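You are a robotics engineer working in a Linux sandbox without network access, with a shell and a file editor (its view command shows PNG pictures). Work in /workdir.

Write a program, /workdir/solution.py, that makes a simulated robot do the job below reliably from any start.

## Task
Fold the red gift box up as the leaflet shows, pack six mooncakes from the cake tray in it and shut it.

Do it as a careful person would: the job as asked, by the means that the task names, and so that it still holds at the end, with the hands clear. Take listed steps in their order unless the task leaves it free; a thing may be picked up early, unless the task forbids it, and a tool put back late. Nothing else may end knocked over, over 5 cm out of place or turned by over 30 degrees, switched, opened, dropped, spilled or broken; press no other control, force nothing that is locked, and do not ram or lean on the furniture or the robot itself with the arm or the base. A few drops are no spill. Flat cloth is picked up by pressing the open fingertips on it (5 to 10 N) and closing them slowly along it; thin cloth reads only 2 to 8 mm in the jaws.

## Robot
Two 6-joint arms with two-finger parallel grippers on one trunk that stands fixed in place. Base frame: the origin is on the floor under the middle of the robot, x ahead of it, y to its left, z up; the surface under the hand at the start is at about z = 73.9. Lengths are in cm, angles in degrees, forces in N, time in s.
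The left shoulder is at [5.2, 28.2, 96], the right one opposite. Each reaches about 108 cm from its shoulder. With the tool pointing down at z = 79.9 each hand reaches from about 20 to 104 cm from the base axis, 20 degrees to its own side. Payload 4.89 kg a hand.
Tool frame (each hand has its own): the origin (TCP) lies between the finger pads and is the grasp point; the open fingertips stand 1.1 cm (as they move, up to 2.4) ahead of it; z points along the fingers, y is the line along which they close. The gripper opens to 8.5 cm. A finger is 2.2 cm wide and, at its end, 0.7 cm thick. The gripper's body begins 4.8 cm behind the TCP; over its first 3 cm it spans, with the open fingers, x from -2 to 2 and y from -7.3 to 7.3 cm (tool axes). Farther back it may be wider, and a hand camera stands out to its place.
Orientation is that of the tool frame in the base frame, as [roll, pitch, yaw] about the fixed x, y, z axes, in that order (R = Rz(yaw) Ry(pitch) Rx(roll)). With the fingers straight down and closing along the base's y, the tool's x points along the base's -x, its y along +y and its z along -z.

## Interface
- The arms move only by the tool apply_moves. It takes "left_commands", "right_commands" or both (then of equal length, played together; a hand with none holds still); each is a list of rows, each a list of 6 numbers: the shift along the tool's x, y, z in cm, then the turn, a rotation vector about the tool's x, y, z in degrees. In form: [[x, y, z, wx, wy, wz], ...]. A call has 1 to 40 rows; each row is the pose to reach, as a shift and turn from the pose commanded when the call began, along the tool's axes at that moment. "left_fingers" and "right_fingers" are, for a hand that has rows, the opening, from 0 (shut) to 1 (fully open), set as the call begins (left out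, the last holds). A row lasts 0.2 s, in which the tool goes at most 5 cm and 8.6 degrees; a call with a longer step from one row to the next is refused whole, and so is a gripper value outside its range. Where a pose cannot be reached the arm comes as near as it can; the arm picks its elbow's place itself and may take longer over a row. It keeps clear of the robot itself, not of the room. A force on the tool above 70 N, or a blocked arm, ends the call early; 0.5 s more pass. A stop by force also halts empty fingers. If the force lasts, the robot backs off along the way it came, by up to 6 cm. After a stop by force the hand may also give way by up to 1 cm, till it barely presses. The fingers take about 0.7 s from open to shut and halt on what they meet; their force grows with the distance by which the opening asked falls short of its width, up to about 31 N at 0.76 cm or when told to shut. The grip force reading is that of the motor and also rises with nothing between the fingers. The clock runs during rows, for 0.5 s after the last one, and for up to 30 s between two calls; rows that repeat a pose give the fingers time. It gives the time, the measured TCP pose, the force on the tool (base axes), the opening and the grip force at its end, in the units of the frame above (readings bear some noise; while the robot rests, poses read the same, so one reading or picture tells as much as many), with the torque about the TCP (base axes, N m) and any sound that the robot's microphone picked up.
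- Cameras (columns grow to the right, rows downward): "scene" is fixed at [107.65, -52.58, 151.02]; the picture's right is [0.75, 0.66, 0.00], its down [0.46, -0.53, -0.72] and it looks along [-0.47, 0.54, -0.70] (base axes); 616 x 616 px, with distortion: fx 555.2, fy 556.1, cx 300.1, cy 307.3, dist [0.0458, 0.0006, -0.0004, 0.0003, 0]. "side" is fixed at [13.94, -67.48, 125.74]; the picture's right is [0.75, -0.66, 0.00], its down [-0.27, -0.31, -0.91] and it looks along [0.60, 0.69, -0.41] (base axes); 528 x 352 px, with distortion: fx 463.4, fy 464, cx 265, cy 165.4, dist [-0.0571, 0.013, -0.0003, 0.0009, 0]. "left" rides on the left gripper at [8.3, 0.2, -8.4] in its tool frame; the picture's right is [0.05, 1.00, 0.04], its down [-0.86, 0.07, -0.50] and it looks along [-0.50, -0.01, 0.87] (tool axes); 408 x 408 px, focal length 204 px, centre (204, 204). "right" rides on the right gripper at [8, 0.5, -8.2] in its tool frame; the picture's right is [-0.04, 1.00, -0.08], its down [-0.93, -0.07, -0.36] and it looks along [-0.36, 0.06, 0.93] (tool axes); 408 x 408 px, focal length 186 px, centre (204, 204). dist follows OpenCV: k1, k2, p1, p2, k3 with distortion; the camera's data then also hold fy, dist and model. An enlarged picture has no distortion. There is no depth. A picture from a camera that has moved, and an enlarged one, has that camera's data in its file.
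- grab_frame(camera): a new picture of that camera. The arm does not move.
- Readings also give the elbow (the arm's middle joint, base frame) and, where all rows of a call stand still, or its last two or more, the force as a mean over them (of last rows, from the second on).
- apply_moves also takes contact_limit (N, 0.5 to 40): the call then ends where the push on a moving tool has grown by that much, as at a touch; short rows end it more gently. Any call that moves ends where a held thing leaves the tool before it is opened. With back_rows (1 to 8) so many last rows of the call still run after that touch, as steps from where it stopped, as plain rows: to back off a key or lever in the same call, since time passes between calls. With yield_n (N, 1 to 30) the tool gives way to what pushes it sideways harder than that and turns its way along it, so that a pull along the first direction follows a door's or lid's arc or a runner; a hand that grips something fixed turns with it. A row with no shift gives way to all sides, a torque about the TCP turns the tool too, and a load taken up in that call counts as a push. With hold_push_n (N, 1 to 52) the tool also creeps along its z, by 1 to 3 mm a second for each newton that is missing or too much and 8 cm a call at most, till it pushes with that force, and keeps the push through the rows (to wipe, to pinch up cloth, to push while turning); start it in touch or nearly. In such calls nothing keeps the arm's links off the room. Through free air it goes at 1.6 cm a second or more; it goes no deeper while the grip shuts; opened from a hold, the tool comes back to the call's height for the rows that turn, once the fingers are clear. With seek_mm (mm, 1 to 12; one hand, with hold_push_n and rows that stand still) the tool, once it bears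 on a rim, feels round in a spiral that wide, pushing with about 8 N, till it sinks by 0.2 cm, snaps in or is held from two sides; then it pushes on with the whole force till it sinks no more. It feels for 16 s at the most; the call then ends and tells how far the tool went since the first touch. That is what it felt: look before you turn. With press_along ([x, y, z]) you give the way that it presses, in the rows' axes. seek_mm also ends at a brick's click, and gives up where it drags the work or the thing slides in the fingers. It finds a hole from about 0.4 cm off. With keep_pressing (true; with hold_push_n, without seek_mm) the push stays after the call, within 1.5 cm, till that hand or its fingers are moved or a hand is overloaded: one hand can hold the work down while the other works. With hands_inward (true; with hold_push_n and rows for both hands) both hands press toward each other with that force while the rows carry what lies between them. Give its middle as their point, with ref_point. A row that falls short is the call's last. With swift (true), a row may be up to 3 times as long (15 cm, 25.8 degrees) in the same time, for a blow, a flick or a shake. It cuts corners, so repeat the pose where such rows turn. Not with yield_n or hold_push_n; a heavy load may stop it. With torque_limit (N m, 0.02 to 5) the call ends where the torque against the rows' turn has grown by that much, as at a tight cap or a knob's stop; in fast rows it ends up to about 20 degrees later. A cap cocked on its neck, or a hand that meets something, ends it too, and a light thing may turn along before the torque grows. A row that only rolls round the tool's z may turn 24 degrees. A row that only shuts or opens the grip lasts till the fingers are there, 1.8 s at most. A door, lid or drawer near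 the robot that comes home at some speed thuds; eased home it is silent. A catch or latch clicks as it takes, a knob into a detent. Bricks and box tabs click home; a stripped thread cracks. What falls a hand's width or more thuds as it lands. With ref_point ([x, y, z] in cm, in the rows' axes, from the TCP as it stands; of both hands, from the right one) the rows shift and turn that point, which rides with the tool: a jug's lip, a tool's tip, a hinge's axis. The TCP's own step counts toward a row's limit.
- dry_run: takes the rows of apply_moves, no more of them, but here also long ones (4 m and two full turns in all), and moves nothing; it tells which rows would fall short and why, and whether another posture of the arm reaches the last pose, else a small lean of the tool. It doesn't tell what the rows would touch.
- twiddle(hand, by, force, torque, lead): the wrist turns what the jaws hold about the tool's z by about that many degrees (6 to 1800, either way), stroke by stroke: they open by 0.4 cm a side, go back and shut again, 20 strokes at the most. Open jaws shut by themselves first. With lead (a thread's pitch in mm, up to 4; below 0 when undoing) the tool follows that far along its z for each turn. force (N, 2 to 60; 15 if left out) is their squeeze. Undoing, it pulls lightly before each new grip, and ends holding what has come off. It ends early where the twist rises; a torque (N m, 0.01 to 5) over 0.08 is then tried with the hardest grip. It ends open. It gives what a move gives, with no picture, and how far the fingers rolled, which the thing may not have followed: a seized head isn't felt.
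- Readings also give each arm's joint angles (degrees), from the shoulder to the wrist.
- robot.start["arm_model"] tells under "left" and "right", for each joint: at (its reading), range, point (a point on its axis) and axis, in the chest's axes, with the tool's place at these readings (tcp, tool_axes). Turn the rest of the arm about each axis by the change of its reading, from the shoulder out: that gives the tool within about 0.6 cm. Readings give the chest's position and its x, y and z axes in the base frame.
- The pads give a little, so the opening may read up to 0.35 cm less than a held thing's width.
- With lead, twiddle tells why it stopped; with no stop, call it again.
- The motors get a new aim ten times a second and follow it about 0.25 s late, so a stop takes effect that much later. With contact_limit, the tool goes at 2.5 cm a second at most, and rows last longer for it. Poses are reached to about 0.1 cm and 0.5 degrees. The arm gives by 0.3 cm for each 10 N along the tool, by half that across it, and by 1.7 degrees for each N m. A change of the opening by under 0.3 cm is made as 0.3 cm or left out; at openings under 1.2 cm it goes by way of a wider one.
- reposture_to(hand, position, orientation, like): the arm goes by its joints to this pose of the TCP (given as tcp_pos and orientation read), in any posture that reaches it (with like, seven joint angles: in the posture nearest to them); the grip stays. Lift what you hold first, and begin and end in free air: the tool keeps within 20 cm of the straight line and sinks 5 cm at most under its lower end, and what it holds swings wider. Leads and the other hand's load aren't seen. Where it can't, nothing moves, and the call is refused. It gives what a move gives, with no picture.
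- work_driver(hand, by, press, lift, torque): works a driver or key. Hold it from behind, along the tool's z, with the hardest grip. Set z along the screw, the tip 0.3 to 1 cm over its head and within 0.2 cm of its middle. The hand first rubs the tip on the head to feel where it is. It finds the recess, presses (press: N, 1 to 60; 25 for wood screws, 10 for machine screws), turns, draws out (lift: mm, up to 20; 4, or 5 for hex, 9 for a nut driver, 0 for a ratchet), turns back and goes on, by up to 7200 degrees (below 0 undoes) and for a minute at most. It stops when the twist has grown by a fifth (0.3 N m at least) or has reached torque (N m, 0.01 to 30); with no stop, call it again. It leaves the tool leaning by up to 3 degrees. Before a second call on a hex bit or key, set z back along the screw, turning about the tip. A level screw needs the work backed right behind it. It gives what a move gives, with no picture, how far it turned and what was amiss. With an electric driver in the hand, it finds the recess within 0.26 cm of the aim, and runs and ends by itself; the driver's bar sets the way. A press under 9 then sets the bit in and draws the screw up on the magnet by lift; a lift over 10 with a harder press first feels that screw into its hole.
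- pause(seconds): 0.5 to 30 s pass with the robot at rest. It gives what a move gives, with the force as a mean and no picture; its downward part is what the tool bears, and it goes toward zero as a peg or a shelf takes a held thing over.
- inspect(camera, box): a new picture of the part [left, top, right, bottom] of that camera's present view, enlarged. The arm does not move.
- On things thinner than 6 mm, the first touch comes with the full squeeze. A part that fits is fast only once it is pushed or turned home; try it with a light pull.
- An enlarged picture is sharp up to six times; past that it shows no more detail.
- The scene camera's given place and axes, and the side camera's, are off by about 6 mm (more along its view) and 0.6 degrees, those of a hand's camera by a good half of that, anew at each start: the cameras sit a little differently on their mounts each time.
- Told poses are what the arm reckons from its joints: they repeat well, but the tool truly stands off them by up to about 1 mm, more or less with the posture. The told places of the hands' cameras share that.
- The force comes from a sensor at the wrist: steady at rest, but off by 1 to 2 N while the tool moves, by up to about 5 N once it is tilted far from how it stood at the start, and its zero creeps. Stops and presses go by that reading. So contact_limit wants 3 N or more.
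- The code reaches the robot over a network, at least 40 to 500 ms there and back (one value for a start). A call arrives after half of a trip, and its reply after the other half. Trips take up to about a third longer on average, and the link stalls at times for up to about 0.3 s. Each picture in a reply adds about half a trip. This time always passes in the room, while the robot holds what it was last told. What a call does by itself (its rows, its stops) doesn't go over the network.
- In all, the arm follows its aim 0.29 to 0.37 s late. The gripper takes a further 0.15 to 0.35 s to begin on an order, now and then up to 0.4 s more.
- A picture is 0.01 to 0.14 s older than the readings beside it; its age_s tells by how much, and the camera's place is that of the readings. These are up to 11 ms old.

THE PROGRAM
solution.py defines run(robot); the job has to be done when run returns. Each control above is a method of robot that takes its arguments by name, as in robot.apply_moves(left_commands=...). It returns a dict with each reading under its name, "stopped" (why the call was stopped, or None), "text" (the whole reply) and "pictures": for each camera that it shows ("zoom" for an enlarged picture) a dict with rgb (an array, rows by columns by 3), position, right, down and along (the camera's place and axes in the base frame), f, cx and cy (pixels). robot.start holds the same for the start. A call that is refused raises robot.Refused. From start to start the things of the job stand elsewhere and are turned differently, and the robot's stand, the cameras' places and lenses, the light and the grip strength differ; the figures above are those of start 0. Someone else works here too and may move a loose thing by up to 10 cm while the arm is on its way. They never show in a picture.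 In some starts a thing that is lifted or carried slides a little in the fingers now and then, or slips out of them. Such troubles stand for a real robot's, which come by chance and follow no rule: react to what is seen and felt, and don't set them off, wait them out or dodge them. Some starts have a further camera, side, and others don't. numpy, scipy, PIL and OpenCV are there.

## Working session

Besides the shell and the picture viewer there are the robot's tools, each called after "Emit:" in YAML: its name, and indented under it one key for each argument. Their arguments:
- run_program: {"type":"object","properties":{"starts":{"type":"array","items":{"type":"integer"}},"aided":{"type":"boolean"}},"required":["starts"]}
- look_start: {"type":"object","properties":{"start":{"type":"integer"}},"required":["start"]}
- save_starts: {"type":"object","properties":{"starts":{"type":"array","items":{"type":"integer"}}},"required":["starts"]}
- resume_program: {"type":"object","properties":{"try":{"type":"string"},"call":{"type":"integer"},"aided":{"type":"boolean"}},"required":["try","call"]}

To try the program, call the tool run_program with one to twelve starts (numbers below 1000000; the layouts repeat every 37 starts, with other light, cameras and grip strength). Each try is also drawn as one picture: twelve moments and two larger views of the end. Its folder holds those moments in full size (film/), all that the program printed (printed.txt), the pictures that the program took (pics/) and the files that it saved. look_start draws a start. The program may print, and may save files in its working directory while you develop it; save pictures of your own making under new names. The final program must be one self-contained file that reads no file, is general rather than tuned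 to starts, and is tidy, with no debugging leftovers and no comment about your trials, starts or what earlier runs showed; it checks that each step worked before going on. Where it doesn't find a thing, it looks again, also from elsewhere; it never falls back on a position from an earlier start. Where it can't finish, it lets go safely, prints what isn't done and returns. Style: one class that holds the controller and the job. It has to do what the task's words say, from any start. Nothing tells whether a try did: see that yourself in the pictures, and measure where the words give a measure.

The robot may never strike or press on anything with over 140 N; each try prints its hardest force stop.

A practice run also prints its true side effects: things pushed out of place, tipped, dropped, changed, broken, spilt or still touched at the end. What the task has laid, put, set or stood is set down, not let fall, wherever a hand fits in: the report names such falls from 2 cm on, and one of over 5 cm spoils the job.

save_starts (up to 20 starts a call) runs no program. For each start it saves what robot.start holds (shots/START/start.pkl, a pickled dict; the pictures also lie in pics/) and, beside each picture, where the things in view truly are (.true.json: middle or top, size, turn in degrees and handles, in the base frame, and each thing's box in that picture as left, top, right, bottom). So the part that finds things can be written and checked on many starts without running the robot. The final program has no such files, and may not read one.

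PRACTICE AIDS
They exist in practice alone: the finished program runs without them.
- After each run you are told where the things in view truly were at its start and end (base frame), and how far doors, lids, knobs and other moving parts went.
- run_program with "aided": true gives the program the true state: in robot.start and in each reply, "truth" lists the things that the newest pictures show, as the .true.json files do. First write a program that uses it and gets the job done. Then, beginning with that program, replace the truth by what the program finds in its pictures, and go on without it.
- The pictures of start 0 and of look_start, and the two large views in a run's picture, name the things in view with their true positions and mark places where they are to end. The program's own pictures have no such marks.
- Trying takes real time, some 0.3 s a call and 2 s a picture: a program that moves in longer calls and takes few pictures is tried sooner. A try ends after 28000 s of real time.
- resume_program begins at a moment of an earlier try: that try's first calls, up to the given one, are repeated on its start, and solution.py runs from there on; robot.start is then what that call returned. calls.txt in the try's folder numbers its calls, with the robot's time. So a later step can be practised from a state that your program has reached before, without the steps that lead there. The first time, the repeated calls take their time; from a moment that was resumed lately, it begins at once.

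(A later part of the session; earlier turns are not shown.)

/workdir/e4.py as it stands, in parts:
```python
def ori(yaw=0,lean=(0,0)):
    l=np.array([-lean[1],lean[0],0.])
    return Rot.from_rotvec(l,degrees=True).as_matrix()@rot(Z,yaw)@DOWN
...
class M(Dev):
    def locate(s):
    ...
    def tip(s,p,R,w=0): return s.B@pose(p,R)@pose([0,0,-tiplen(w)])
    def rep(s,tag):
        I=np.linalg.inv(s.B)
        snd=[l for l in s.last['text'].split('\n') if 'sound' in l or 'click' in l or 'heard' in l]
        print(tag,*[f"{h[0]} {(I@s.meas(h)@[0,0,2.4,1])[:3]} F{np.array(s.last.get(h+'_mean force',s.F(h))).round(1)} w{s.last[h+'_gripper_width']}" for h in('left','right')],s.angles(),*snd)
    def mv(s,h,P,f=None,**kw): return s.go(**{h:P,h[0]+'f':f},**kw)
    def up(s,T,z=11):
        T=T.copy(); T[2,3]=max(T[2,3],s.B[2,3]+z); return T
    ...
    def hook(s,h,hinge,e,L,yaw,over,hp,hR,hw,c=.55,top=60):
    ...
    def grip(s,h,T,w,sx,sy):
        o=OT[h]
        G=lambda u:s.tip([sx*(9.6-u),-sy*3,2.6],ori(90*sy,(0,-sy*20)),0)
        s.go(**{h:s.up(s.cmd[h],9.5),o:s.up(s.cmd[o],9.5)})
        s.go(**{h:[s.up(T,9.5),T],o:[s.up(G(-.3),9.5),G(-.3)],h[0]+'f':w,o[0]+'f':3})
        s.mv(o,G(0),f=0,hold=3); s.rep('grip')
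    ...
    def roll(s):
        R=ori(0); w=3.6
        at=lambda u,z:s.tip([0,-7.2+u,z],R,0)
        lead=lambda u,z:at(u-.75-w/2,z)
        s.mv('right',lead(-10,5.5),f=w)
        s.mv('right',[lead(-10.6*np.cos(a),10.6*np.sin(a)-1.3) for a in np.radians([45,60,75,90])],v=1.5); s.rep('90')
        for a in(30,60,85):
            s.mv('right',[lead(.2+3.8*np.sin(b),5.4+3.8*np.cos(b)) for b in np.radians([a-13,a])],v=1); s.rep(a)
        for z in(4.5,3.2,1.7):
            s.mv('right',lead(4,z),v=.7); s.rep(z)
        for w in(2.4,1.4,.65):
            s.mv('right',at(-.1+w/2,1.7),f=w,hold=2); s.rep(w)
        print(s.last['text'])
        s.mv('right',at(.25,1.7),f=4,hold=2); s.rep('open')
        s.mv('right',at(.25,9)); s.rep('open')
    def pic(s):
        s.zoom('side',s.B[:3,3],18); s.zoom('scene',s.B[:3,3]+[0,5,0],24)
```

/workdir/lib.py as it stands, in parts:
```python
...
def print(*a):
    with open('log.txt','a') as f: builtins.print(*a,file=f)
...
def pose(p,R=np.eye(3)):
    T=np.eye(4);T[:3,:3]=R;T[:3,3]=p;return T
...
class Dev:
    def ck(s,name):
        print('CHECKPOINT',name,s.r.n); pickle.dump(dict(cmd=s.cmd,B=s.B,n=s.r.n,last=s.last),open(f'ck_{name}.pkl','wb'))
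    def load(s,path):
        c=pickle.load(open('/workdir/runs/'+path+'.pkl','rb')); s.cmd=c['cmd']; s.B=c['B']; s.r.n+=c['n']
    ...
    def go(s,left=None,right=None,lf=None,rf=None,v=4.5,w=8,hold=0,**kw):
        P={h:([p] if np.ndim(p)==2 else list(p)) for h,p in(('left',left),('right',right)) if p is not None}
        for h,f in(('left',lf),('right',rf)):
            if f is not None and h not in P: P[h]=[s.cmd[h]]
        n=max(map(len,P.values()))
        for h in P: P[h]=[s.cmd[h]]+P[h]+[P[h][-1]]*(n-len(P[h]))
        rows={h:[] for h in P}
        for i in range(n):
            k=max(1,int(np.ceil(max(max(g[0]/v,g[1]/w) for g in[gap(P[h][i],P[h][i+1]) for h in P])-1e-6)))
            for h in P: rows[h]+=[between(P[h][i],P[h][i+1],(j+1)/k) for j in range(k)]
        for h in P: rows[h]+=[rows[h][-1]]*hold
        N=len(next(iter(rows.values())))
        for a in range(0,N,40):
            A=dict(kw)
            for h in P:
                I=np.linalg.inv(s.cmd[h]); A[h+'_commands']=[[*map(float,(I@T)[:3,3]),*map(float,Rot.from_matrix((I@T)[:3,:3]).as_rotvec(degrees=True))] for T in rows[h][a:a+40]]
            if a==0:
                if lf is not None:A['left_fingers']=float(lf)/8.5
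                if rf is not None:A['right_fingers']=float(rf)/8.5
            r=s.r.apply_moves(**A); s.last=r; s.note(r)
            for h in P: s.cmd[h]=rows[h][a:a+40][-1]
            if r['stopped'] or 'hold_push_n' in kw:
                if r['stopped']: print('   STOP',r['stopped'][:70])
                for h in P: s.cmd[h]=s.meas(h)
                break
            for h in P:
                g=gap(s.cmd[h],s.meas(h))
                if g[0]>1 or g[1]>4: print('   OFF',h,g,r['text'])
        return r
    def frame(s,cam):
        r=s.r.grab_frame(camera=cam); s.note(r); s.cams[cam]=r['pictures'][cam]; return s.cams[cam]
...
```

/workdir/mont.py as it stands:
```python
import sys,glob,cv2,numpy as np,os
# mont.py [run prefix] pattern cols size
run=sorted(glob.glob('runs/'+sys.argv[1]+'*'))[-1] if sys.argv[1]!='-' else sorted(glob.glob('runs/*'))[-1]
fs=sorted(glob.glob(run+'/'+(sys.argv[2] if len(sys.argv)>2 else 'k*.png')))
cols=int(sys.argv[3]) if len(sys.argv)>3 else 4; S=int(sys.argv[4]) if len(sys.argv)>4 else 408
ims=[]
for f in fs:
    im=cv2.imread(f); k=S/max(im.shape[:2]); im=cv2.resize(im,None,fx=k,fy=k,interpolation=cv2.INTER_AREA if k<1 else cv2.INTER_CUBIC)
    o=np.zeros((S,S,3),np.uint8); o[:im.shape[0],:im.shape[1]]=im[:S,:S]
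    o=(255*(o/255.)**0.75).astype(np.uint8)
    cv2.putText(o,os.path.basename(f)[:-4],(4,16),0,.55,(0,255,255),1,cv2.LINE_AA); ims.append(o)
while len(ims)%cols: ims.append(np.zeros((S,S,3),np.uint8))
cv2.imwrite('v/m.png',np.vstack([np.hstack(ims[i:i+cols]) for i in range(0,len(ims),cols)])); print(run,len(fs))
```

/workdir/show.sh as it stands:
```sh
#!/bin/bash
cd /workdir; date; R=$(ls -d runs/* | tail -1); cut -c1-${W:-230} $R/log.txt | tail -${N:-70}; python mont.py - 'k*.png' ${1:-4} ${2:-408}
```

View /workdir/start0/pics/000_scene.png

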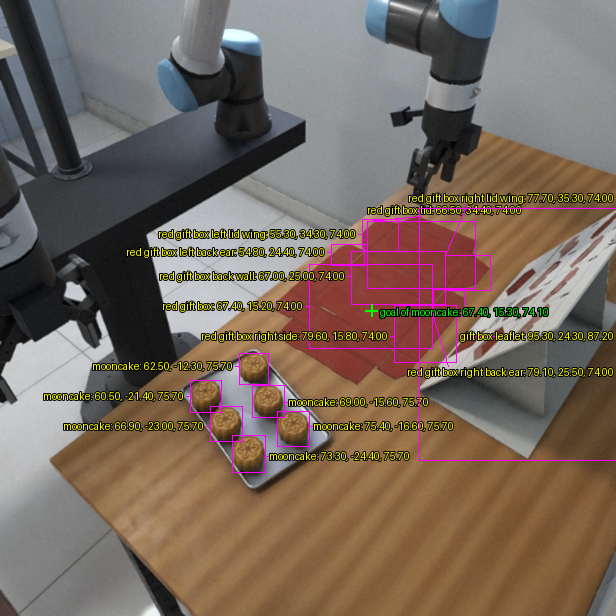

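```bash
cd /workdir && ls v pics shots/0 shots/0/pics; cat tab.py | head -40; cat runs/011_start0/log.txt | cut -c1-220 | head -40
```

```text
pics:

shots/0:
pics
start.pkl

shots/0/pics:
000_left.json
000_left.png
000_left.true.json
000_right.json
000_right.png
000_right.true.json
000_scene.json
000_scene.png
000_scene.true.json
000_side.json
000_side.png
000_side.true.json

v:
leaf.png
m.png
scenes.png
top.png
import json,glob,pickle,numpy as np
names=set()
for i in range(20):
    T={}
    cakes=[]
    for f in glob.glob(f'shots/{i}/pics/*.true.json'):
        for t in json.load(open(f))['things']:
            if t['name']=='mooncake':
                if t['centre'] not in [c['centre'] for c in cakes]: cakes.append(t)
            else: T[t['name']]=t
    names|=set(T)
    s=pickle.load(open(f'shots/{i}/start.pkl','rb'))
    b=T['red gift box'];l=T.get('gift box leaflet',{})
    c=np.array([c['centre'] for c in cakes])
    tr=T.get('cake tray',{})
    print(i,b['centre'],b['size'],b['yaw'],'leaf',l.get('centre'),l.get('yaw'),'cakes',len(c),c.mean(0).round(1),cakes[0]['size'],'tray',tr.get('centre'),tr.get('size'),tr.get('yaw'))
    print('    ',s['left_tcp_pos'],s['right_tcp_pos'],s['pictures']['scene']['position'],s['pictures']['scene']['f'],list(s['pictures']),s['pictures']['left']['f'],s['pictures']['right']['f'],s['chest position'])
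print(names)
   OFF left (np.float64(2.484027929629271), np.float64(2.7980378987953025)) t: 110.7
left_tcp_pos: [67.72, 20.59, 76.79]
left_orientation: [177.4, 13.8, 91.9]
left_wrist_force: [-5.2, 0.2, 53.0]
left_ft_torque: [1.12, -0.77, 0.17]
left_gripper_width: 8.43
left_finger_force: 0.0
left_joint angles: [2.1, 37.6, 0.0, 102.5, 143.7, 76.5, -85.2]
left_elbow: [31.89, 40.32, 129.69]
right_tcp_pos: [68.2, -4.32, 77.25]
right_orientation: [180.0, 0.2, -87.7]
right_wrist_force: [-0.6, 0.1, -0.5]
right_ft_torque: [-0.01, -0.09, 0.02]
right_gripper_width: 0.0
right_finger_force: 25.4
right_joint angles: [20.5, 46.1, 0.0, 81.8, 128.0, 89.9, -71.7]
right_elbow: [34.4, -30.6, 125.49]
left joints allow a turn about the tool's z of: [90.0, -260.0]
chest position: [-0.11, -0.04, 96.0]
chest axes: [[1.0, 0.0, 0.0013], [0.0, 1.0, 0.0004], [-0.0013, -0.0004, 1.0]]
hold l [0.54 4.8  0.52] F[-5.2  0.2 53. ] w8.43 r [ -0.1  -19.53   0.91] F[-0.6  0.1 -0.5] w0.0 box [67.5, 15.2, 74.0] 2.0 0 lbe=89 ls=81 rbe=88 rs=76
push l [0.57 4.84 0.52] F[-4.2  1.9 52.7] w8.43 r [ -0.04 -19.02  -0.02] F[ -1.1 -10.6   0.9] w0.0 box [67.6, 15.2, 74.0] 2.0 0 fw=1 iw=1 lbe=89 ls=81 rbe=88 rs=76 wt=1
arc l [0.59 4.85 0.5 ] F[-4.2  1.1 53.5] w8.43 r [  0.05 -13.52   8.99] F[-0.6 -1.5  0.6] w0.0 box [67.6, 15.2, 74.0] 2.0 0 fw=52 iw=8 lbe=89 ls=81 rbe=88 rs=76 wt=9
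up l [0.6  4.85 0.5 ] F[-3.9  0.6 53.1] w8.43 r [ 0.06 -8.29  9.02] F[ 0.2 -1.   0.4] w0.0 box [67.6, 15.2, 74.0] 2.0 0 fw=86 iw=6 lbe=89 lfe=89 rbe=88 rfe=89 wt=7
rel l [0.6  4.84 0.5 ] F[-3.9  1.4 53.1] w8.43 r [ -0.03 -19.21   6.03] F[-0.6  0.   0. ] w0.0 box [67.6, 15.2, 74.0] 2.0 0 fw=40 iw=1 lbe=89 ls=81 rbe=88 rs=76 wt=1
CHECKPOINT front 66
90 l [0.6  4.84 0.5 ] F[-3.3  0.4 53.2] w8.43 r [ 0.03 -9.74  9.28] F[ 0.1 -0.9 -0.1] w3.55 box [67.6, 15.2, 74.0] 2.0 0 fw=90 iw=4 lbe=89 lfe=90 rbe=88 rs=76 wt=5
30 l [0.6  4.83 0.5 ] F[-2.9  0.1 52.7] w8.43 r [ 0.06 -7.58  8.78] F[ 0.2 -0.8  1.5] w3.55 box [67.6, 15.2, 74.0] 2.0 0 fw=96 iw=11 lbe=89 rbe=88 rfe=112 rs=76 wt=12
60 l [0.59 4.83 0.5 ] F[-2.8  0.3 52.8] w8.43 r [ 0.06 -6.25  7.45] F[-0.4 -0.8  2.9] w3.6 box [67.6, 15.2, 74.0] 2.0 0 fw=102 iw=14 lbe=89 lfe=148 rbe=88 rfe=134 wt=20
85 l [0.58 4.84 0.5 ] F[-3.   0.3 52.9] w8.43 r [ 0.06 -5.69  5.97] F[-1.  -0.5  5.3] w3.6 box [67.6, 15.2, 74.0] 2.0 0 fw=104 iw=17 lbe=89 lfe=153 rbe=87 rfe=138 wt=43
   OFF right (np.float64(1.130197481989072), np.float64(1.2391526645352193)) t: 135.4
left_tcp_pos: [67.73, 20.64, 76.76]
left_orientation: [178.1, 13.7, 92.0]
left_wrist_force: [-3.0, 0.7, 52.6]
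left_ft_torque: [1.12, -0.35, 0.07]
left_gripper_width: 8.4
left_finger_force: 0.0
left_joint angles: [2.1, 37.8, 0.0, 101.9, 142.5, 76.4, -85.4]
left_elbow: [31.99, 40.39, 129.58]
right_tcp_pos: [67.75, 9.79, 81.92]
```

```bash
cd /workdir && sed -i "s/print('   OFF',h,g,r\['text'\])/print('   OFF',h,np.round(g,1))/" lib.py && cat > e4c.py <<'E'
def run(robot):
    d=s=M(robot); d.load('012_start0/ck_ears'); d.frame('left')
    d.hook('right',(0,-7.2),(0,-1),10.67,90,0,(0,2),ori(-90,(0,15)),0,c=.4)
    R=ori(90)
    s.mv('right',[s.tip([0,-8.3-u,z],R) for u,z in((2.5,9.3),(0,9))],v=1.5); s.rep('up')
    s.mv('right',[s.tip([0,-8.3-u,z],R) for u,z in((2.5,9),(6,7.5),(11,6))]); s.rep('rel')
    s.grip('right',s.tip([0,-21,5.5],ori(0)),3.6,1,-1)
    d.locate(); d.ck('front')
    d.roll(); d.pic(); d.locate(); d.ck('roll')
E
cat lib.py e4.py e4c.py > solution.py
```

```text
(no output)
```

Emit:
resume_program:
  try: "012_start0"
  call: 48
  aided: true

```text
start 0: the program ran to its end; ended at 146 s after 29 calls; force stops 0; side effects: mc box right side is still touched; picture: runs/013_start0/film.png
truly, at the start (base frame, cm): red gift box middle [67.4, 15.2, 74.0], turned 3.0 degrees; mooncake middle [66.9, -23.0, 75.7], turned -58.0 degrees; red gift box inside top [67.4, 15.3, 74.1], turned 3.0 degrees; mooncake middle [73.3, -24.4, 75.7], turned -155.0 degrees; mooncake middle [62.5, -12.3, 75.7], turned 74.0 degrees; mooncake middle [60.5, -21.4, 75.7], turned 23.0 degrees; mooncake middle [75.4, -16.6, 75.7], turned -60.0 degrees; mooncake middle [69.0, -15.6, 75.7], turned 54.0 degrees; red gift box back wall middle [67.0, 25.0, 74.0], turned to -0.0 degrees (shut 90.0, open 0.0); red gift box right back ear middle [79.1, 25.5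, 74.0], turned to 0.0 degrees (shut 90.0, open 0.0); red gift box lid middle [66.5, 34.4, 74.0], turned to 0.0 degrees (shut 90.0, open 0.0); red gift box right lid wing middle [77.7, 35.3, 74.0], turned to 0.0 degrees (shut 90.0, open 0.0); red gift box right side middle [79.6, 15.8, 74.0], turned to 0.0 degrees (shut 90.0, open 0.0); gift box leaflet middle [95.3, 24.3, 87.2], turned -89.0 degrees; red gift box left back ear middle [54.8, 24.4, 74.0], turned to 0.0 degrees (shut 90.0, open 0.0); red gift box left lid wing middle [55.3, 34.3, 74.0], turned to 0.0 degrees (shut 90.0, open 0.0)
truly, at the end (base frame, cm): red gift box middle [67.6, 15.3, 74.0], turned 3.0 degrees; mooncake middle [66.9, -23.0, 75.7], turned -58.0 degrees; red gift box inside top [67.6, 15.4, 74.1], turned 3.0 degrees; mooncake middle [73.3, -24.4, 75.7], turned -155.0 degrees; mooncake middle [62.5, -12.3, 75.7], turned 74.0 degrees; mooncake middle [60.5, -21.4, 75.7], turned 23.0 degrees; mooncake middle [75.4, -16.6, 75.7], turned -60.0 degrees; mooncake middle [69.0, -15.6, 75.7], turned 54.0 degrees; red gift box right side middle [77.2, 15.8, 76.7], turned to 89.9 degrees (shut 90.0, open 0.0); red gift box right back ear middle [74.0, 22.6, 76.6], turned to 91.7 degrees (shut 90.0, open 0.0); red gift box inner wall middle [68.0, 7.2, 79.8], turned to 42.1 degrees (shut 90.0, open 0.0); red gift box wall top middle [68.2, 4.9, 78.3], turned to 57.4 degrees (shut 90.0, open 0.0); red gift box front wall middle [68.1, 6.5, 76.1], turned to 51.2 degrees (shut 90.0, open 0.0); red gift box right front ear middle [74.6, 8.6, 76.6], turned to 87.8 degrees (shut 90.0, open 0.0); red gift box left front ear middle [60.9, 7.5, 77.0], turned to 81.3 degrees (shut 90.0, open 0.0); red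 gift box back wall middle [67.0, 25.1, 74.0], turned to -0.0 degrees (shut 90.0, open 0.0)
truly, parts that move: red gift box back wall turns from 90 (shut) to 0 (open) degrees: -0 at the start, -0.1 to -0 on the way, -0 at the end; red gift box right back ear turns from 90 (shut) to 0 (open) degrees: 0 at the start, -41 to 169.5 on the way, 91.7 at the end; red gift box lid turns from 90 (shut) to 0 (open) degrees: 0 at the start, 0 to 0 on the way, 0 at the end; red gift box right lid wing turns from 90 (shut) to 0 (open) degrees: 0 at the start, 0 to 0 on the way, 0 at the end; red gift box right side turns from 90 (shut) to 0 (open) degrees: 0 at the start, 0 to 155.1 on the way, 89.9 at the end; red gift box left back ear turns from 90 (shut) to 0 (open) degrees: 0 at the start, -43.4 to 170.4 on the way, 91.8 at the end; red gift box left lid wing turns from 90 (shut) to 0 (open) degrees: 0 at the start, 0 to 0 on the way, 0 at the end; red gift box left side turns from 90 (shut) to 0 (open) degrees: 0 at the start, 0 to 155.7 on the way, 89.7 at the end
```

```bash
cd /workdir && ./show.sh 2 616 | grep -v '^left_\|^right_\|^chest'
```

```text
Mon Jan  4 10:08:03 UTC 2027
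   OFF left [1.1 0.1]
hold l [0.02 1.98 0.4 ] F[-7.8 -0.3 24.2] w0.0 r [ -0.03 -19.54   0.87] F[-0.4 -0.1 -0.2] w0.0 box [67.6, 15.3, 74.0] 3.0 0 lbe=92 ls=81 rbe=92 rs=82
push l [0.07 2.02 0.4 ] F[-6.3  1.  23.4] w0.0 r [ -0.04 -18.98  -0.02] F[ -1.1 -10.5   2.6] w0.0 box [67.7, 15.4, 74.0] 3.0 0 fw=1 lbe=92 ls=81 rbe=92 rs=82
arc l [0.11 2.03 0.41] F[-5.7  0.9 23.6] w0.0 r [ -0.05 -13.54   9.01] F[ 0.8 -1.4  0.1] w0.0 box [67.7, 15.4, 74.0] 3.0 0 fw=49 iw=11 lbe=92 ls=79 rbe=92 rs=78 wt=12
up l [0.12 2.03 0.41] F[-5.8  0.9 23.4] w0.0 r [-0.04 -8.31  9.08] F[ 0.  -0.7  0.8] w0.0 box [67.7, 15.4, 74.0] 3.0 0 fw=81 iw=9 lbe=92 ls=76 rbe=92 rs=75 wt=15
rel l [0.13 2.03 0.41] F[-5.4  0.8 23.6] w0.0 r [ -0.   -19.18   5.98] F[-0.5  0.3  0. ] w0.0 box [67.7, 15.4, 74.0] 3.0 0 fw=37 iw=3 lbe=92 ls=76 rbe=92 rs=75 wt=7
grip l [9.67 3.03 2.62] F[-1.7 -1.1  0.6] w0.2 r [  0.01 -20.94   5.54] F[-0.3  0.1  0.1] w3.6 box [67.7, 15.4, 74.0] 3.0 0 fw=33 iw=3 rbe=92 rfe=87 rs=90 wt=7
locate (67.65+15.4j) 2.9 box [67.7, 15.4, 74.0] 3.0 0 fw=33 iw=3 rbe=92 rfe=86 rs=90 wt=7
CHECKPOINT front 60
90 l [9.59 3.02 2.62] F[-1.   0.7  1.5] w0.2 r [ 0.01 -9.76  9.26] F[-0.3 -0.6 -0.4] w3.55 box [67.6, 15.4, 74.0] 3.0 0 fw=83 iw=8 lfe=87 rbe=92 rfe=89 rs=90 wt=14
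30 l [9.52 2.97 2.65] F[-1.3  0.5  0.5] w0.2 r [ 0.02 -7.65  8.73] F[-0.7 -1.8  0.6] w3.55 box [67.6, 15.4, 74.0] 3.0 0 fw=90 iw=13 lfe=96 rbe=92 rfe=90 rs=90 wt=20
60 l [9.52 2.96 2.65] F[-1.   0.6  0.6] w0.2 r [ 0.05 -6.23  7.4 ] F[-1.  -1.3  1.8] w3.55 box [67.6, 15.4, 74.0] 3.0 0 fw=90 iw=16 lfe=103 rbe=92 rfe=90 rs=90 wt=42
85 l [9.5  2.94 2.65] F[-2.  -0.8  0.5] w0.2 r [ 0.03 -5.69  5.86] F[0.4 0.8 3.2] w3.6 box [67.5, 15.4, 74.0] 3.0 0 fw=90 iw=16 lfe=107 rbe=92 rfe=90 rs=90 wt=67
4.5 l [9.52 2.94 2.65] F[-1.5 -1.   0.7] w0.2 r [ 0.06 -5.7   4.58] F[-1.   0.2  2.3] w3.6 box [67.6, 15.3, 74.0] 3.0 0 fw=90 iw=15 lfe=92 ls=89 rbe=92 rfe=90 rs=90 wt=88
3.2 l [9.51 2.94 2.65] F[-2.1 -0.6  0.6] w0.2 r [ 0.08 -5.73  3.28] F[-0.2 -0.4  3.3] w3.6 box [67.6, 15.3, 74.0] 3.0 0 fw=90 iw=20 lfe=92 ls=90 rbe=92 rfe=90 rs=90 wt=102
1.7 l [9.51 2.94 2.65] F[-1.8 -0.6  0.7] w0.2 r [ 0.06 -5.68  1.82] F[-0.6  0.5  2.4] w3.6 box [67.6, 15.3, 74.0] 3.0 0 fw=90 iw=35 lfe=90 ls=90 rbe=92 rfe=90 rs=90 wt=103
2.4 l [9.53 2.96 2.66] F[-1.1 -0.8  0.3] w0.2 r [ 0.   -6.08  1.74] F[-1.1 -0.3  1.2] w2.52 box [67.6, 15.4, 74.0] 3.0 0 fw=90 iw=48 lfe=90 ls=90 rbe=92 rfe=90 rs=90 wt=102
1.4 l [9.51 2.95 2.65] F[-0.9 -1.   0. ] w0.2 r [-0.   -6.6   1.75] F[-0.7 -0.5  2. ] w1.63 box [67.6, 15.3, 74.0] 3.0 0 fw=89 iw=65 lfe=90 ls=90 rbe=92 rfe=90 rs=90 wt=98
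0.65 l [9.51 2.89 2.62] F[-1.8 -3.4  0.1] w0.2 r [ 0.04 -6.85  1.8 ] F[0.4 2.4 1.6] w1.36 box [67.6, 15.2, 74.1] 3.0 0 fw=89 iw=82 lfe=90 ls=90 rbe=92 rfe=90 rs=90 wt=87
t: 141.5
right joints allow a turn about the tool's z of: [140.0, -200.0]
open l [9.54 2.96 2.63] F[-1.8 -1.8 -0.1] w0.2 r [ 0.05 -6.92  1.74] F[-0.1  1.  -0.1] w4.08 box [67.6, 15.3, 74.0] 3.0 0 fw=88 iw=63 lfe=90 ls=90 rbe=92 rfe=90 rs=90 wt=86
open l [9.54 2.98 2.63] F[-1.2 -1.   0.1] w0.2 r [ 0.07 -6.91  9.06] F[-0.5 -0.1 -0.3] w4.08 box [67.6, 15.3, 74.0] 3.0 0 fw=51 iw=42 lfe=81 rbe=92 rfe=88 rs=90 wt=57
locate (67.6+15.3j) 3.1 box [67.6, 15.3, 74.0] 3.0 0 fw=51 iw=42 lfe=81 rbe=92 rfe=88 rs=90 wt=57
CHECKPOINT roll 77
runs/013_start0 2
```

View /workdir/v/m.png

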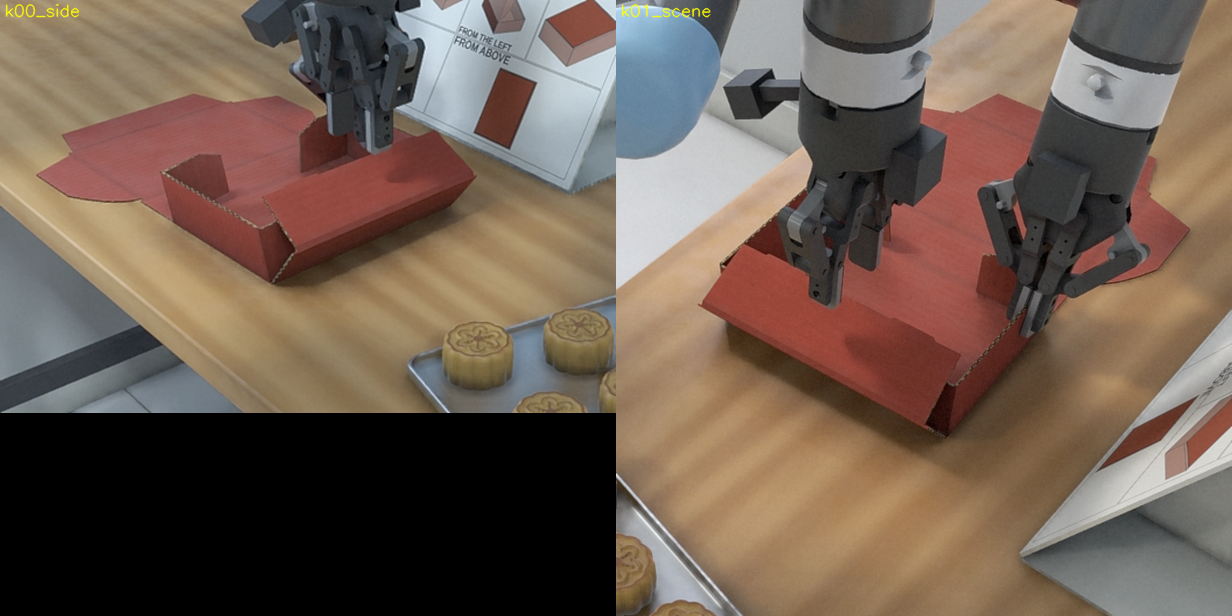

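```bash
cd /workdir && grep 'right_finger\|sound' runs/013_start0/log.txt; tail -12 runs/013_start0/calls.txt | cut -c1-150; python - <<'E'
import re
s=open('e4.py').read()
a=s.index("        for z in(4.5,3.2,1.7):"); b=s.index("    def pic")
s=s[:a]+'''        for z in(4.5,3.2,1.7):
            s.mv('right',lead(4,z),v=.7); s.rep(z)
        s.mv('right',at(-.1+1.2,1.7),f=2.4,hold=2); s.rep(w)
        s.mv('right',at(-.1+1.2,.6),f=2.4,hold=2); s.rep(w); s.ck('pre')
        for w in(1.8,1.4,1,.6,0):
            s.mv('right',at(-.1+max(w,.7)/2,.6),f=w,hold=2); s.rep(w); print(s.last['right_finger_force'])
        print(s.last['text'].split('chest axes')[1],list(s.last))
        s.pic()
        s.mv('right',at(.25,.6),f=4,hold=2); s.rep('open')
        s.mv('right',at(.25,9)); s.rep('open')
'''+s[b:]
open('e4.py','w').write(s)
E
cat > e4c.py <<'E'
def run(robot):
    d=s=M(robot); d.load('013_start0/ck_front'); d.frame('left')
    d.roll(); d.pic(); d.locate(); d.ck('roll')
E
cat lib.py e4.py e4c.py > solution.py
```

```text
right_finger_force: 24.9
66 133.8 s apply_moves
67 135.0 s apply_moves
68 136.5 s apply_moves
69 137.9 s apply_moves
70 139.3 s apply_moves
71 141.5 s apply_moves
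72 143.3 s apply_moves
73 144.5 s apply_moves
74 144.7 s grab_frame
75 144.9 s inspect
76 145.1 s inspect
77 145.5 s grab_frame
```

Emit:
resume_program:
  try: "013_start0"
  call: 60
  aided: true

```text
start 0: the program ran to its end; ended at 155 s after 24 calls; force stops 0; side effects: mc box right side is still touched; picture: runs/014_start0/film.png
truly, at the start (base frame, cm): red gift box middle [67.4, 15.2, 74.0], turned 3.0 degrees; mooncake middle [66.9, -23.0, 75.7], turned -58.0 degrees; red gift box inside top [67.4, 15.3, 74.1], turned 3.0 degrees; mooncake middle [73.3, -24.4, 75.7], turned -155.0 degrees; mooncake middle [62.5, -12.3, 75.7], turned 74.0 degrees; mooncake middle [60.5, -21.4, 75.7], turned 23.0 degrees; mooncake middle [75.4, -16.6, 75.7], turned -60.0 degrees; mooncake middle [69.0, -15.6, 75.7], turned 54.0 degrees; red gift box back wall middle [67.0, 25.0, 74.0], turned to -0.0 degrees (shut 90.0, open 0.0); red gift box right back ear middle [79.1, 25.5, 74.0], turned to 0.0 degrees (shut 90.0, open 0.0); red gift box lid middle [66.5, 34.4, 74.0], turned to 0.0 degrees (shut 90.0, open 0.0); red gift box right lid wing middle [77.7, 35.3, 74.0], turned to 0.0 degrees (shut 90.0, open 0.0); red gift box right side middle [79.6, 15.8, 74.0], turned to 0.0 degrees (shut 90.0, open 0.0); gift box leaflet middle [95.3, 24.3, 87.2], turned -89.0 degrees; red gift box left back ear middle [54.8, 24.4, 74.0], turned to 0.0 degrees (shut 90.0, open 0.0); red gift box left lid wing middle [55.3, 34.3, 74.0], turned to 0.0 degrees (shut 90.0, open 0.0)
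truly, at the end (base frame, cm): red gift box middle [67.6, 15.4, 74.0], turned 3.0 degrees; mooncake middle [66.9, -23.0, 75.7], turned -58.0 degrees; red gift box inside top [67.6, 15.5, 74.1], turned 3.0 degrees; mooncake middle [73.3, -24.4, 75.7], turned -155.0 degrees; mooncake middle [62.5, -12.3, 75.7], turned 74.0 degrees; mooncake middle [60.5, -21.4, 75.7], turned 23.0 degrees; mooncake middle [75.4, -16.6, 75.7], turned -60.0 degrees; mooncake middle [69.0, -15.6, 75.7], turned 54.0 degrees; red gift box right side middle [77.2, 15.9, 76.7], turned to 90.0 degrees (shut 90.0, open 0.0); red gift box right back ear middle [74.1, 22.6, 76.6], turned to 91.7 degrees (shut 90.0, open 0.0); red gift box wall top middle [68.0, 8.4, 79.3], turned to 85.1 degrees (shut 90.0, open 0.0); red gift box inner wall middle [68.0, 8.7, 76.7], turned to 94.0 degrees (shut 90.0, open 0.0); red gift box front wall middle [68.0, 8.2, 76.7], turned to 89.5 degrees (shut 90.0, open 0.0); red gift box right front ear middle [74.6, 8.8, 76.6], turned to 89.6 degrees (shut 90.0, open 0.0); red gift box left front ear middle [61.3, 8.1, 76.7], turned to 89.6 degrees (shut 90.0, open 0.0); red gift box back wall middle [67.1, 25.2, 74.0], turned to -0.0 degrees (shut 90.0, open 0.0)
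truly, parts that move: red gift box back wall turns from 90 (shut) to 0 (open) degrees: -0 at the start, -0 to -0 on the way, -0 at the end; red gift box right back ear turns from 90 (shut) to 0 (open) degrees: 0 at the start, 0 to 91.7 on the way, 91.7 at the end; red gift box lid turns from 90 (shut) to 0 (open) degrees: 0 at the start, 0 to 0 on the way, 0 at the end; red gift box right lid wing turns from 90 (shut) to 0 (open) degrees: 0 at the start, 0 to 0 on the way, 0 at the end; red gift box right side turns from 90 (shut) to 0 (open) degrees: 0 at the start, 0 to 90.3 on the way, 90 at the end; red gift box left back ear turns from 90 (shut) to 0 (open) degrees: 0 at the start, 0 to 91.8 on the way, 91.8 at the end; red gift box left lid wing turns from 90 (shut) to 0 (open) degrees: 0 at the start, 0 to 0 on the way, 0 at the end; red gift box right front ear turns from 90 (shut) to 0 (open) degrees: 75.6 at the start, 75.5 to 90.1 on the way, 89.6 at the end
```

```bash
cd /workdir && N=22 ./show.sh 2 616
```

```text
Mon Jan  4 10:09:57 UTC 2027
4.5 l [9.57 3.01 2.64] F[-1.8 -1.2  2.4] w0.2 r [ 0.03 -5.77  4.63] F[0.1 0.8 2. ] w3.6 box [67.6, 15.4, 74.0] 3.0 0 fw=89 iw=15 lfe=92 ls=89 rbe=92 rfe=90 rs=90 wt=88
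3.2 l [9.56 3.02 2.64] F[-2.9 -1.   2.7] w0.2 r [ 0.05 -5.78  3.3 ] F[ 0.1 -0.4  3.4] w3.6 box [67.6, 15.4, 74.0] 3.0 0 fw=90 iw=20 lfe=92 ls=90 rbe=92 rfe=90 rs=90 wt=102
1.7 l [9.58 3.02 2.64] F[-1.7 -0.7  1.2] w0.2 r [ 0.04 -5.72  1.8 ] F[-0.1  0.9  2.4] w3.6 box [67.6, 15.4, 74.0] 3.0 0 fw=90 iw=36 lfe=90 ls=90 rbe=92 rfe=90 rs=90 wt=103
3.6 l [9.62 3.03 2.64] F[-0.6 -0.8  0.5] w0.2 r [ 0.02 -6.12  1.68] F[-1.2 -0.4  0.6] w2.52 box [67.7, 15.3, 74.0] 3.0 0 fw=90 iw=49 lfe=90 ls=90 rbe=92 rfe=90 rs=90 wt=102
3.6 l [9.6  3.01 2.64] F[-0.2  0.1  0.1] w0.2 r [ 0.11 -6.12  0.84] F[-0.5 -2.5  4.6] w2.52 box [67.7, 15.3, 74.0] 3.0 0 fw=90 iw=54 lfe=90 ls=90 rbe=92 rfe=90 rs=90 wt=102
CHECKPOINT pre 71
1.8 l [9.59 3.05 2.64] F[0.4 1.1 0.6] w0.2 r [ 0.06 -6.35  0.75] F[-2.  -1.9  3.2] w1.89 box [67.7, 15.4, 74.0] 3.0 0 fw=89 iw=68 lfe=90 ls=90 rbe=92 rfe=90 rs=90 wt=96
3.5
1.4 l [9.55 3.02 2.64] F[0.2 0.1 1. ] w0.2 r [ 0.02 -6.57  0.74] F[-1.  -1.1  2.5] w1.56 box [67.6, 15.4, 74.0] 3.0 0 fw=89 iw=82 lfe=90 ls=89 rbe=92 rfe=90 rs=90 wt=86
6.4
1 l [9.55 3.01 2.64] F[-0.  -0.3  1. ] w0.2 r [ 0.01 -6.73  0.75] F[-0.8 -1.4  2.5] w1.21 box [67.6, 15.4, 74.0] 3.0 0 fw=89 iw=95 lfe=90 ls=89 rbe=92 rfe=90 rs=90 wt=78
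8.2
   STOP stopped in row 3 (right hand): the held thing left the tool; the comma
0.6 l [9.56 3.06 2.65] F[-0.8 -0.   0.6] w0.2 r [ 0.05 -6.98  0.63] F[-0.8 -1.3  1.6] w0.65 box [67.6, 15.4, 74.0] 3.0 0 fw=90 iw=96 lfe=90 ls=89 rbe=92 rfe=90 rs=90 wt=85
2.2
0 l [9.55 3.06 2.64] F[-1.2 -0.6  0.3] w0.2 r [ 0.04 -6.98  0.62] F[-0.2 -0.6  0. ] w0.65 box [67.6, 15.4, 74.0] 3.0 0 fw=90 iw=96 lfe=90 ls=89 rbe=92 rfe=90 rs=90 wt=84
31.4
: [[1.0, 0.0, 0.0], [0.0, 1.0, 0.0], [0.0, 0.0, 1.0]] ['stopped', 'text', 't', 'left_tcp_pos', 'left_orientation', 'left_wrist_force', 'left_mean force', 'left_ft_torque', 'left_gripper_width', 'left_finger_force', 'left_joint ang
open l [9.55 3.06 2.64] F[-1.4 -1.   0.1] w0.2 r [-0.01 -6.9   0.61] F[-0.3 -0.2  0.1] w4.0 box [67.6, 15.4, 74.0] 3.0 0 fw=90 iw=94 lfe=90 ls=89 rbe=92 rfe=90 rs=90 wt=85
open l [9.55 3.06 2.64] F[-1.2 -1.   0.1] w0.2 r [ 0.01 -6.9   9.01] F[-0.6  0.  -0.1] w4.05 box [67.6, 15.4, 74.0] 3.0 0 fw=90 iw=94 lfe=90 rbe=92 rfe=90 rs=90 wt=85
locate (67.6+15.4j) 3.1 box [67.6, 15.4, 74.0] 3.0 0 fw=90 iw=94 lfe=90 rbe=92 rfe=90 rs=90 wt=85
CHECKPOINT roll 84
runs/014_start0 4
```

View /workdir/v/m.png

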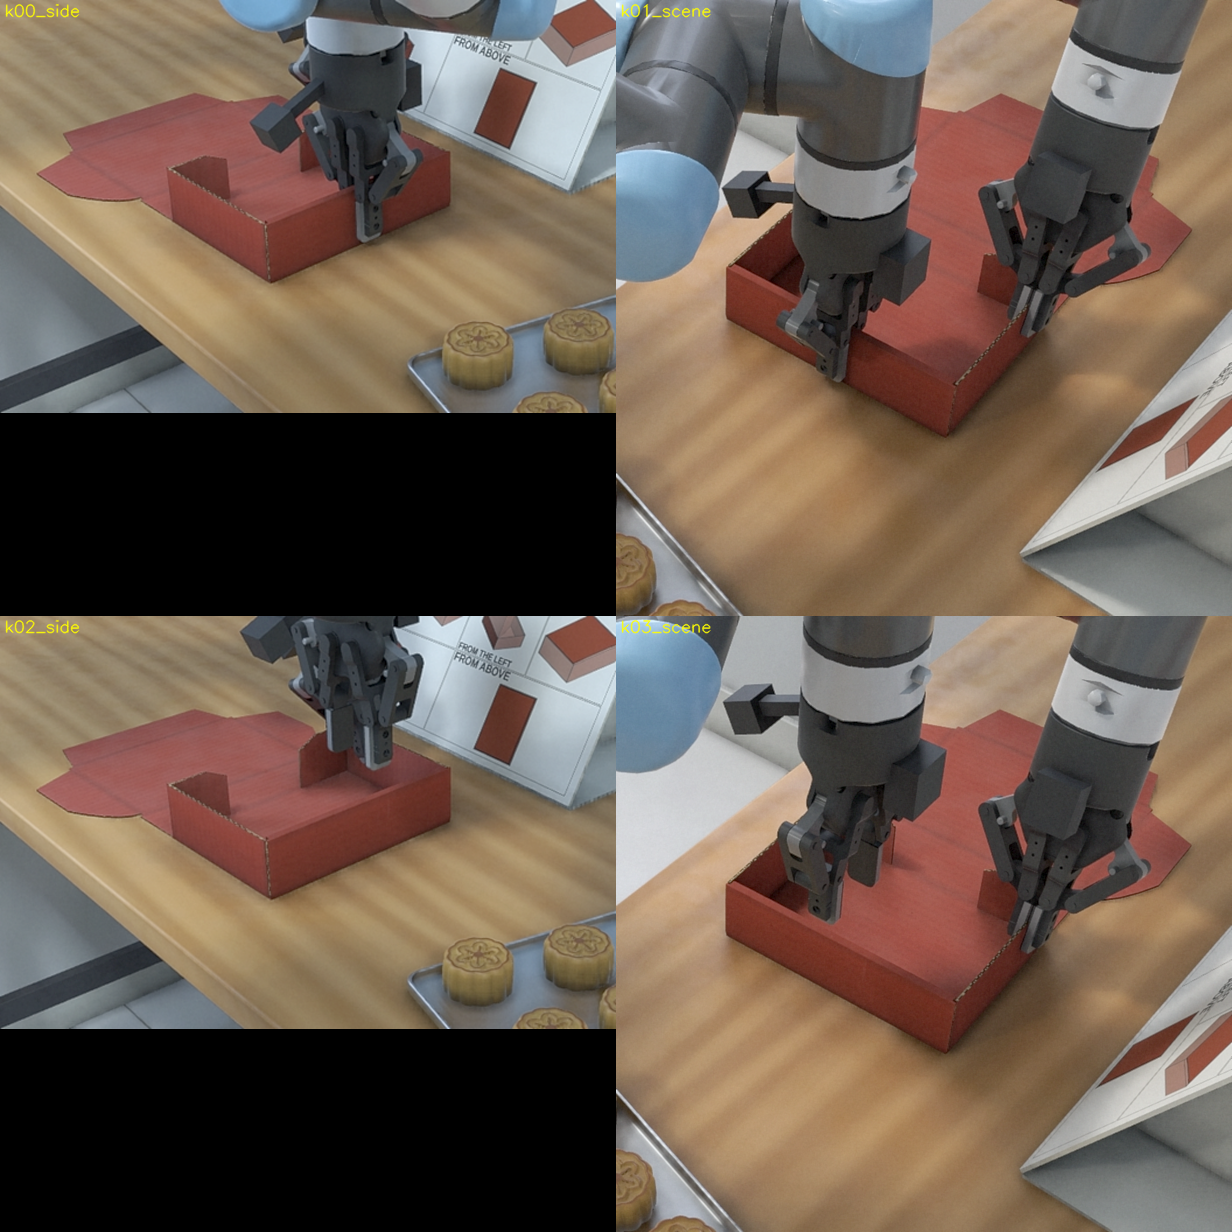

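```bash
cd /workdir && cat > e5.py <<'E'
class M2(M):
    def shift(s):
        s.mv('left',s.cmd['left'],f=3,hold=2); s.mv('left',s.up(s.cmd['left'],15))
        at=lambda y,z:s.tip([0,-6.95+y,z],ori(0),0)
        s.mv('right',at(0,2.6),f=3); s.mv('right',at(0,2.6),f=0,hold=3)
        s.mv('right',[at(0,2.8),at(-10,2.8),at(-10,2.6)],v=1.5); s.mv('right',at(-10,2.6),f=3,hold=2); s.mv('right',at(-10,11))
        s.locate()
    def lid(s):
        s.hook('left',(-9.3,21),(-1,0),4.47,0,160,(4,21),ori(0,(0,-35)),0); s.locate()
        s.hook('left',(9.3,21),(1,0),4.47,0,160,(-5,21),ori(0,(0,-35)),0); s.locate()
        s.hook('left',(0,26.17),(0,1),4.47,-90,160,(0,16),ori(0,(0,-35)),0); s.locate()
    def holdfront(s,T,w):
        G=s.tip([0,-6.95,2.8],ori(0),0)
        s.go(left=s.up(s.cmd['left'],10),right=s.up(s.cmd['right'],10))
        s.go(left=[s.up(T,10),T],right=[s.up(G,10),G],lf=w,rf=3)
        s.mv('right',G,f=0,hold=3); s.rep('grip')
    def back(s):
        def at(a):
            A=np.radians(a);b=a*.4-10;Bb=np.radians(b)
            return s.tip([0,7.2+18.97*np.cos(A)-2*np.sin(Bb),18.97*np.sin(A)+2*np.cos(Bb)],ori(0,(0,-b)))
        s.holdfront(at(0),3)
        s.mv('left',at(0),f=0,hold=3); s.rep('pinch')
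        s.mv('left',[at(a) for a in range(5,61,5)]); s.rep('lift')
        s.mv('left',[at(a) for a in range(55,26,-5)]); s.rep('down')
        s.mv('left',s.cmd['left'],f=5,hold=3); s.mv('left',s.cmd['left']@pose([0,0,-5])); s.rep('rel')
    def push(s,a,back=0):
        A=np.radians(a);l=np.interp(a,[30,90],[50,20]);R=ori(-90,(0,l))
        return s.tip([0,7.2+18.97*np.cos(A),18.97*np.sin(A)],R)@pose([1.2+back,0,1.8])
    def onlid(s,b,r=10):
        A=np.radians(b);R=ori(-90,(0,20))
        return s.tip([0,7.2-r*np.sin(A),5.35+r*np.cos(A)],R)@pose([1.1,0,-max(0,2.2*np.tan(np.radians(b-70)))])
    def close(s):
        s.mv('left',[s.push(30,5)@pose([0,0,-4]),s.push(20,1)],f=0,v=2); s.rep('under')
        s.mv('left',[s.push(a) for a in range(25,91,5)]); s.rep('up'); s.ck('up')
        for b in(15,30,45):
            s.mv('left',[s.onlid(b-7,12),s.onlid(b,11)],v=1.5); s.rep(b)
        s.pic()
        s.mv('right',s.cmd['right'],f=3,hold=2); s.mv('right',s.tip([0,-7.5,6.5],ori(0)))
        tk=lambda y,z:s.tip([0,y,z],ori(90,(0,-30)))@pose([1.1,0,0])
        s.mv('right',[s.tip([0,-14,7.5],ori(0)),tk(-12,7.8)],f=0)
        for b in(55,67):
            s.mv('left',[s.onlid(b)],v=1); s.rep(b)
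        s.mv('right',tk(-5.7,7.8),v=1); s.rep('tuck'); s.pic()
        s.go(left=s.onlid(77),right=tk(-6.1,6.6),v=.5); s.rep('in')
        s.mv('right',tk(-12,8))
        for b in(84,90):
            s.mv('left',[s.onlid(b)],v=.5,hold=2); s.rep(b)
        print(s.last['text'].split('chest axes')[1])
        s.mv('left',s.up(s.cmd['left'],22)); s.rep('rel'); s.pic()
def run(robot):
    d=s=M2(robot); d.load('014_start0/ck_roll'); d.frame('left')
    d.shift(); d.ck('shift'); d.lid(); d.ck('lid'); d.back(); d.ck('back'); d.close(); d.locate()
E
cat lib.py e4.py e5.py > solution.py
```

```text
(no output)
```

Emit:
resume_program:
  try: "014_start0"
  call: 84
  aided: true

```text
start 0: the program ran to its end; ended at 279 s after 65 calls; force stops 6, the hardest at 111 N; side effects: none; picture: runs/015_start0/film.png
truly, at the start (base frame, cm): red gift box middle [67.4, 15.2, 74.0], turned 3.0 degrees; mooncake middle [66.9, -23.0, 75.7], turned -58.0 degrees; red gift box inside top [67.4, 15.3, 74.1], turned 3.0 degrees; mooncake middle [73.3, -24.4, 75.7], turned -155.0 degrees; mooncake middle [62.5, -12.3, 75.7], turned 74.0 degrees; mooncake middle [60.5, -21.4, 75.7], turned 23.0 degrees; mooncake middle [75.4, -16.6, 75.7], turned -60.0 degrees; mooncake middle [69.0, -15.6, 75.7], turned 54.0 degrees; red gift box back wall middle [67.0, 25.0, 74.0], turned to -0.0 degrees (shut 90.0, open 0.0); red gift box right back ear middle [79.1, 25.5, 74.0], turned to 0.0 degrees (shut 90.0, open 0.0); red gift box lid middle [66.5, 34.4, 74.0], turned to 0.0 degrees (shut 90.0, open 0.0); red gift box right lid wing middle [77.7, 35.3, 74.0], turned to 0.0 degrees (shut 90.0, open 0.0); red gift box right side middle [79.6, 15.8, 74.0],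 turned to 0.0 degrees (shut 90.0, open 0.0); gift box leaflet middle [95.3, 24.3, 87.2], turned -89.0 degrees; red gift box left back ear middle [54.8, 24.4, 74.0], turned to 0.0 degrees (shut 90.0, open 0.0); red gift box left lid wing middle [55.3, 34.3, 74.0], turned to 0.0 degrees (shut 90.0, open 0.0)
truly, at the end (base frame, cm): red gift box middle [68.8, 5.2, 74.0], turned 2.0 degrees; mooncake middle [66.9, -23.0, 75.7], turned -58.0 degrees; red gift box inside top [68.8, 5.3, 74.1], turned 2.0 degrees; mooncake middle [73.3, -24.4, 75.7], turned -155.0 degrees; mooncake middle [62.5, -12.3, 75.7], turned 74.0 degrees; mooncake middle [60.5, -21.4, 75.7], turned 23.0 degrees; mooncake middle [75.4, -16.6, 75.7], turned -60.0 degrees; mooncake middle [69.0, -15.6, 75.7], turned 54.0 degrees; red gift box wall top middle [69.1, -1.8, 79.3], turned to 87.9 degrees (shut 90.0, open 0.0); red gift box front wall middle [69.1, -2.0, 76.7], turned to 89.5 degrees (shut 90.0, open 0.0); red gift box inner wall middle [69.0, -1.5, 76.7], turned to 91.3 degrees (shut 90.0, open 0.0); red gift box left front ear middle [62.4, -2.0, 76.7], turned to 89.6 degrees (shut 90.0, open 0.0); cake tray middle [68.2, -18.2, 74.5], turned -103.0 degrees; red gift box right side middle [78.3, 5.6, 76.7], turned to 91.3 degrees (shut 90.0, open 0.0); red gift box left side middle [59.1, 4.8, 76.7], turned to 89.1 degrees (shut 90.0, open 0.0); red gift box right back ear middle [75.3, 12.4, 76.5], turned to 91.8 degrees (shut 90.0, open 0.0)
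truly, parts that move: red gift box back wall turns from 90 (shut) to 0 (open) degrees: -0 at the start, -0.1 to 0.5 on the way, 0 at the end; red gift box right back ear turns from 90 (shut) to 0 (open) degrees: 0 at the start, 0 to 100.6 on the way, 91.8 at the end; red gift box lid turns from 90 (shut) to 0 (open) degrees: 0 at the start, -0.9 to 0.1 on the way, -0.9 at the end; red gift box right lid wing turns from 90 (shut) to 0 (open) degrees: 0 at the start, 0 to 0.1 on the way, 0.1 at the end; red gift box right side turns from 90 (shut) to 0 (open) degrees: 0 at the start, 0 to 91.6 on the way, 91.3 at the end; red gift box left back ear turns from 90 (shut) to 0 (open) degrees: 0 at the start, 0 to 91.6 on the way, 91.5 at the end; red gift box left lid wing turns from 90 (shut) to 0 (open) degrees: 0 at the start, 0 to 156.5 on the way, 81.6 at the end; red gift box inner wall turns from 90 (shut) to 0 (open) degrees: 2.8 at the start, 2.8 to 96.1 on the way, 91.3 at the end
```

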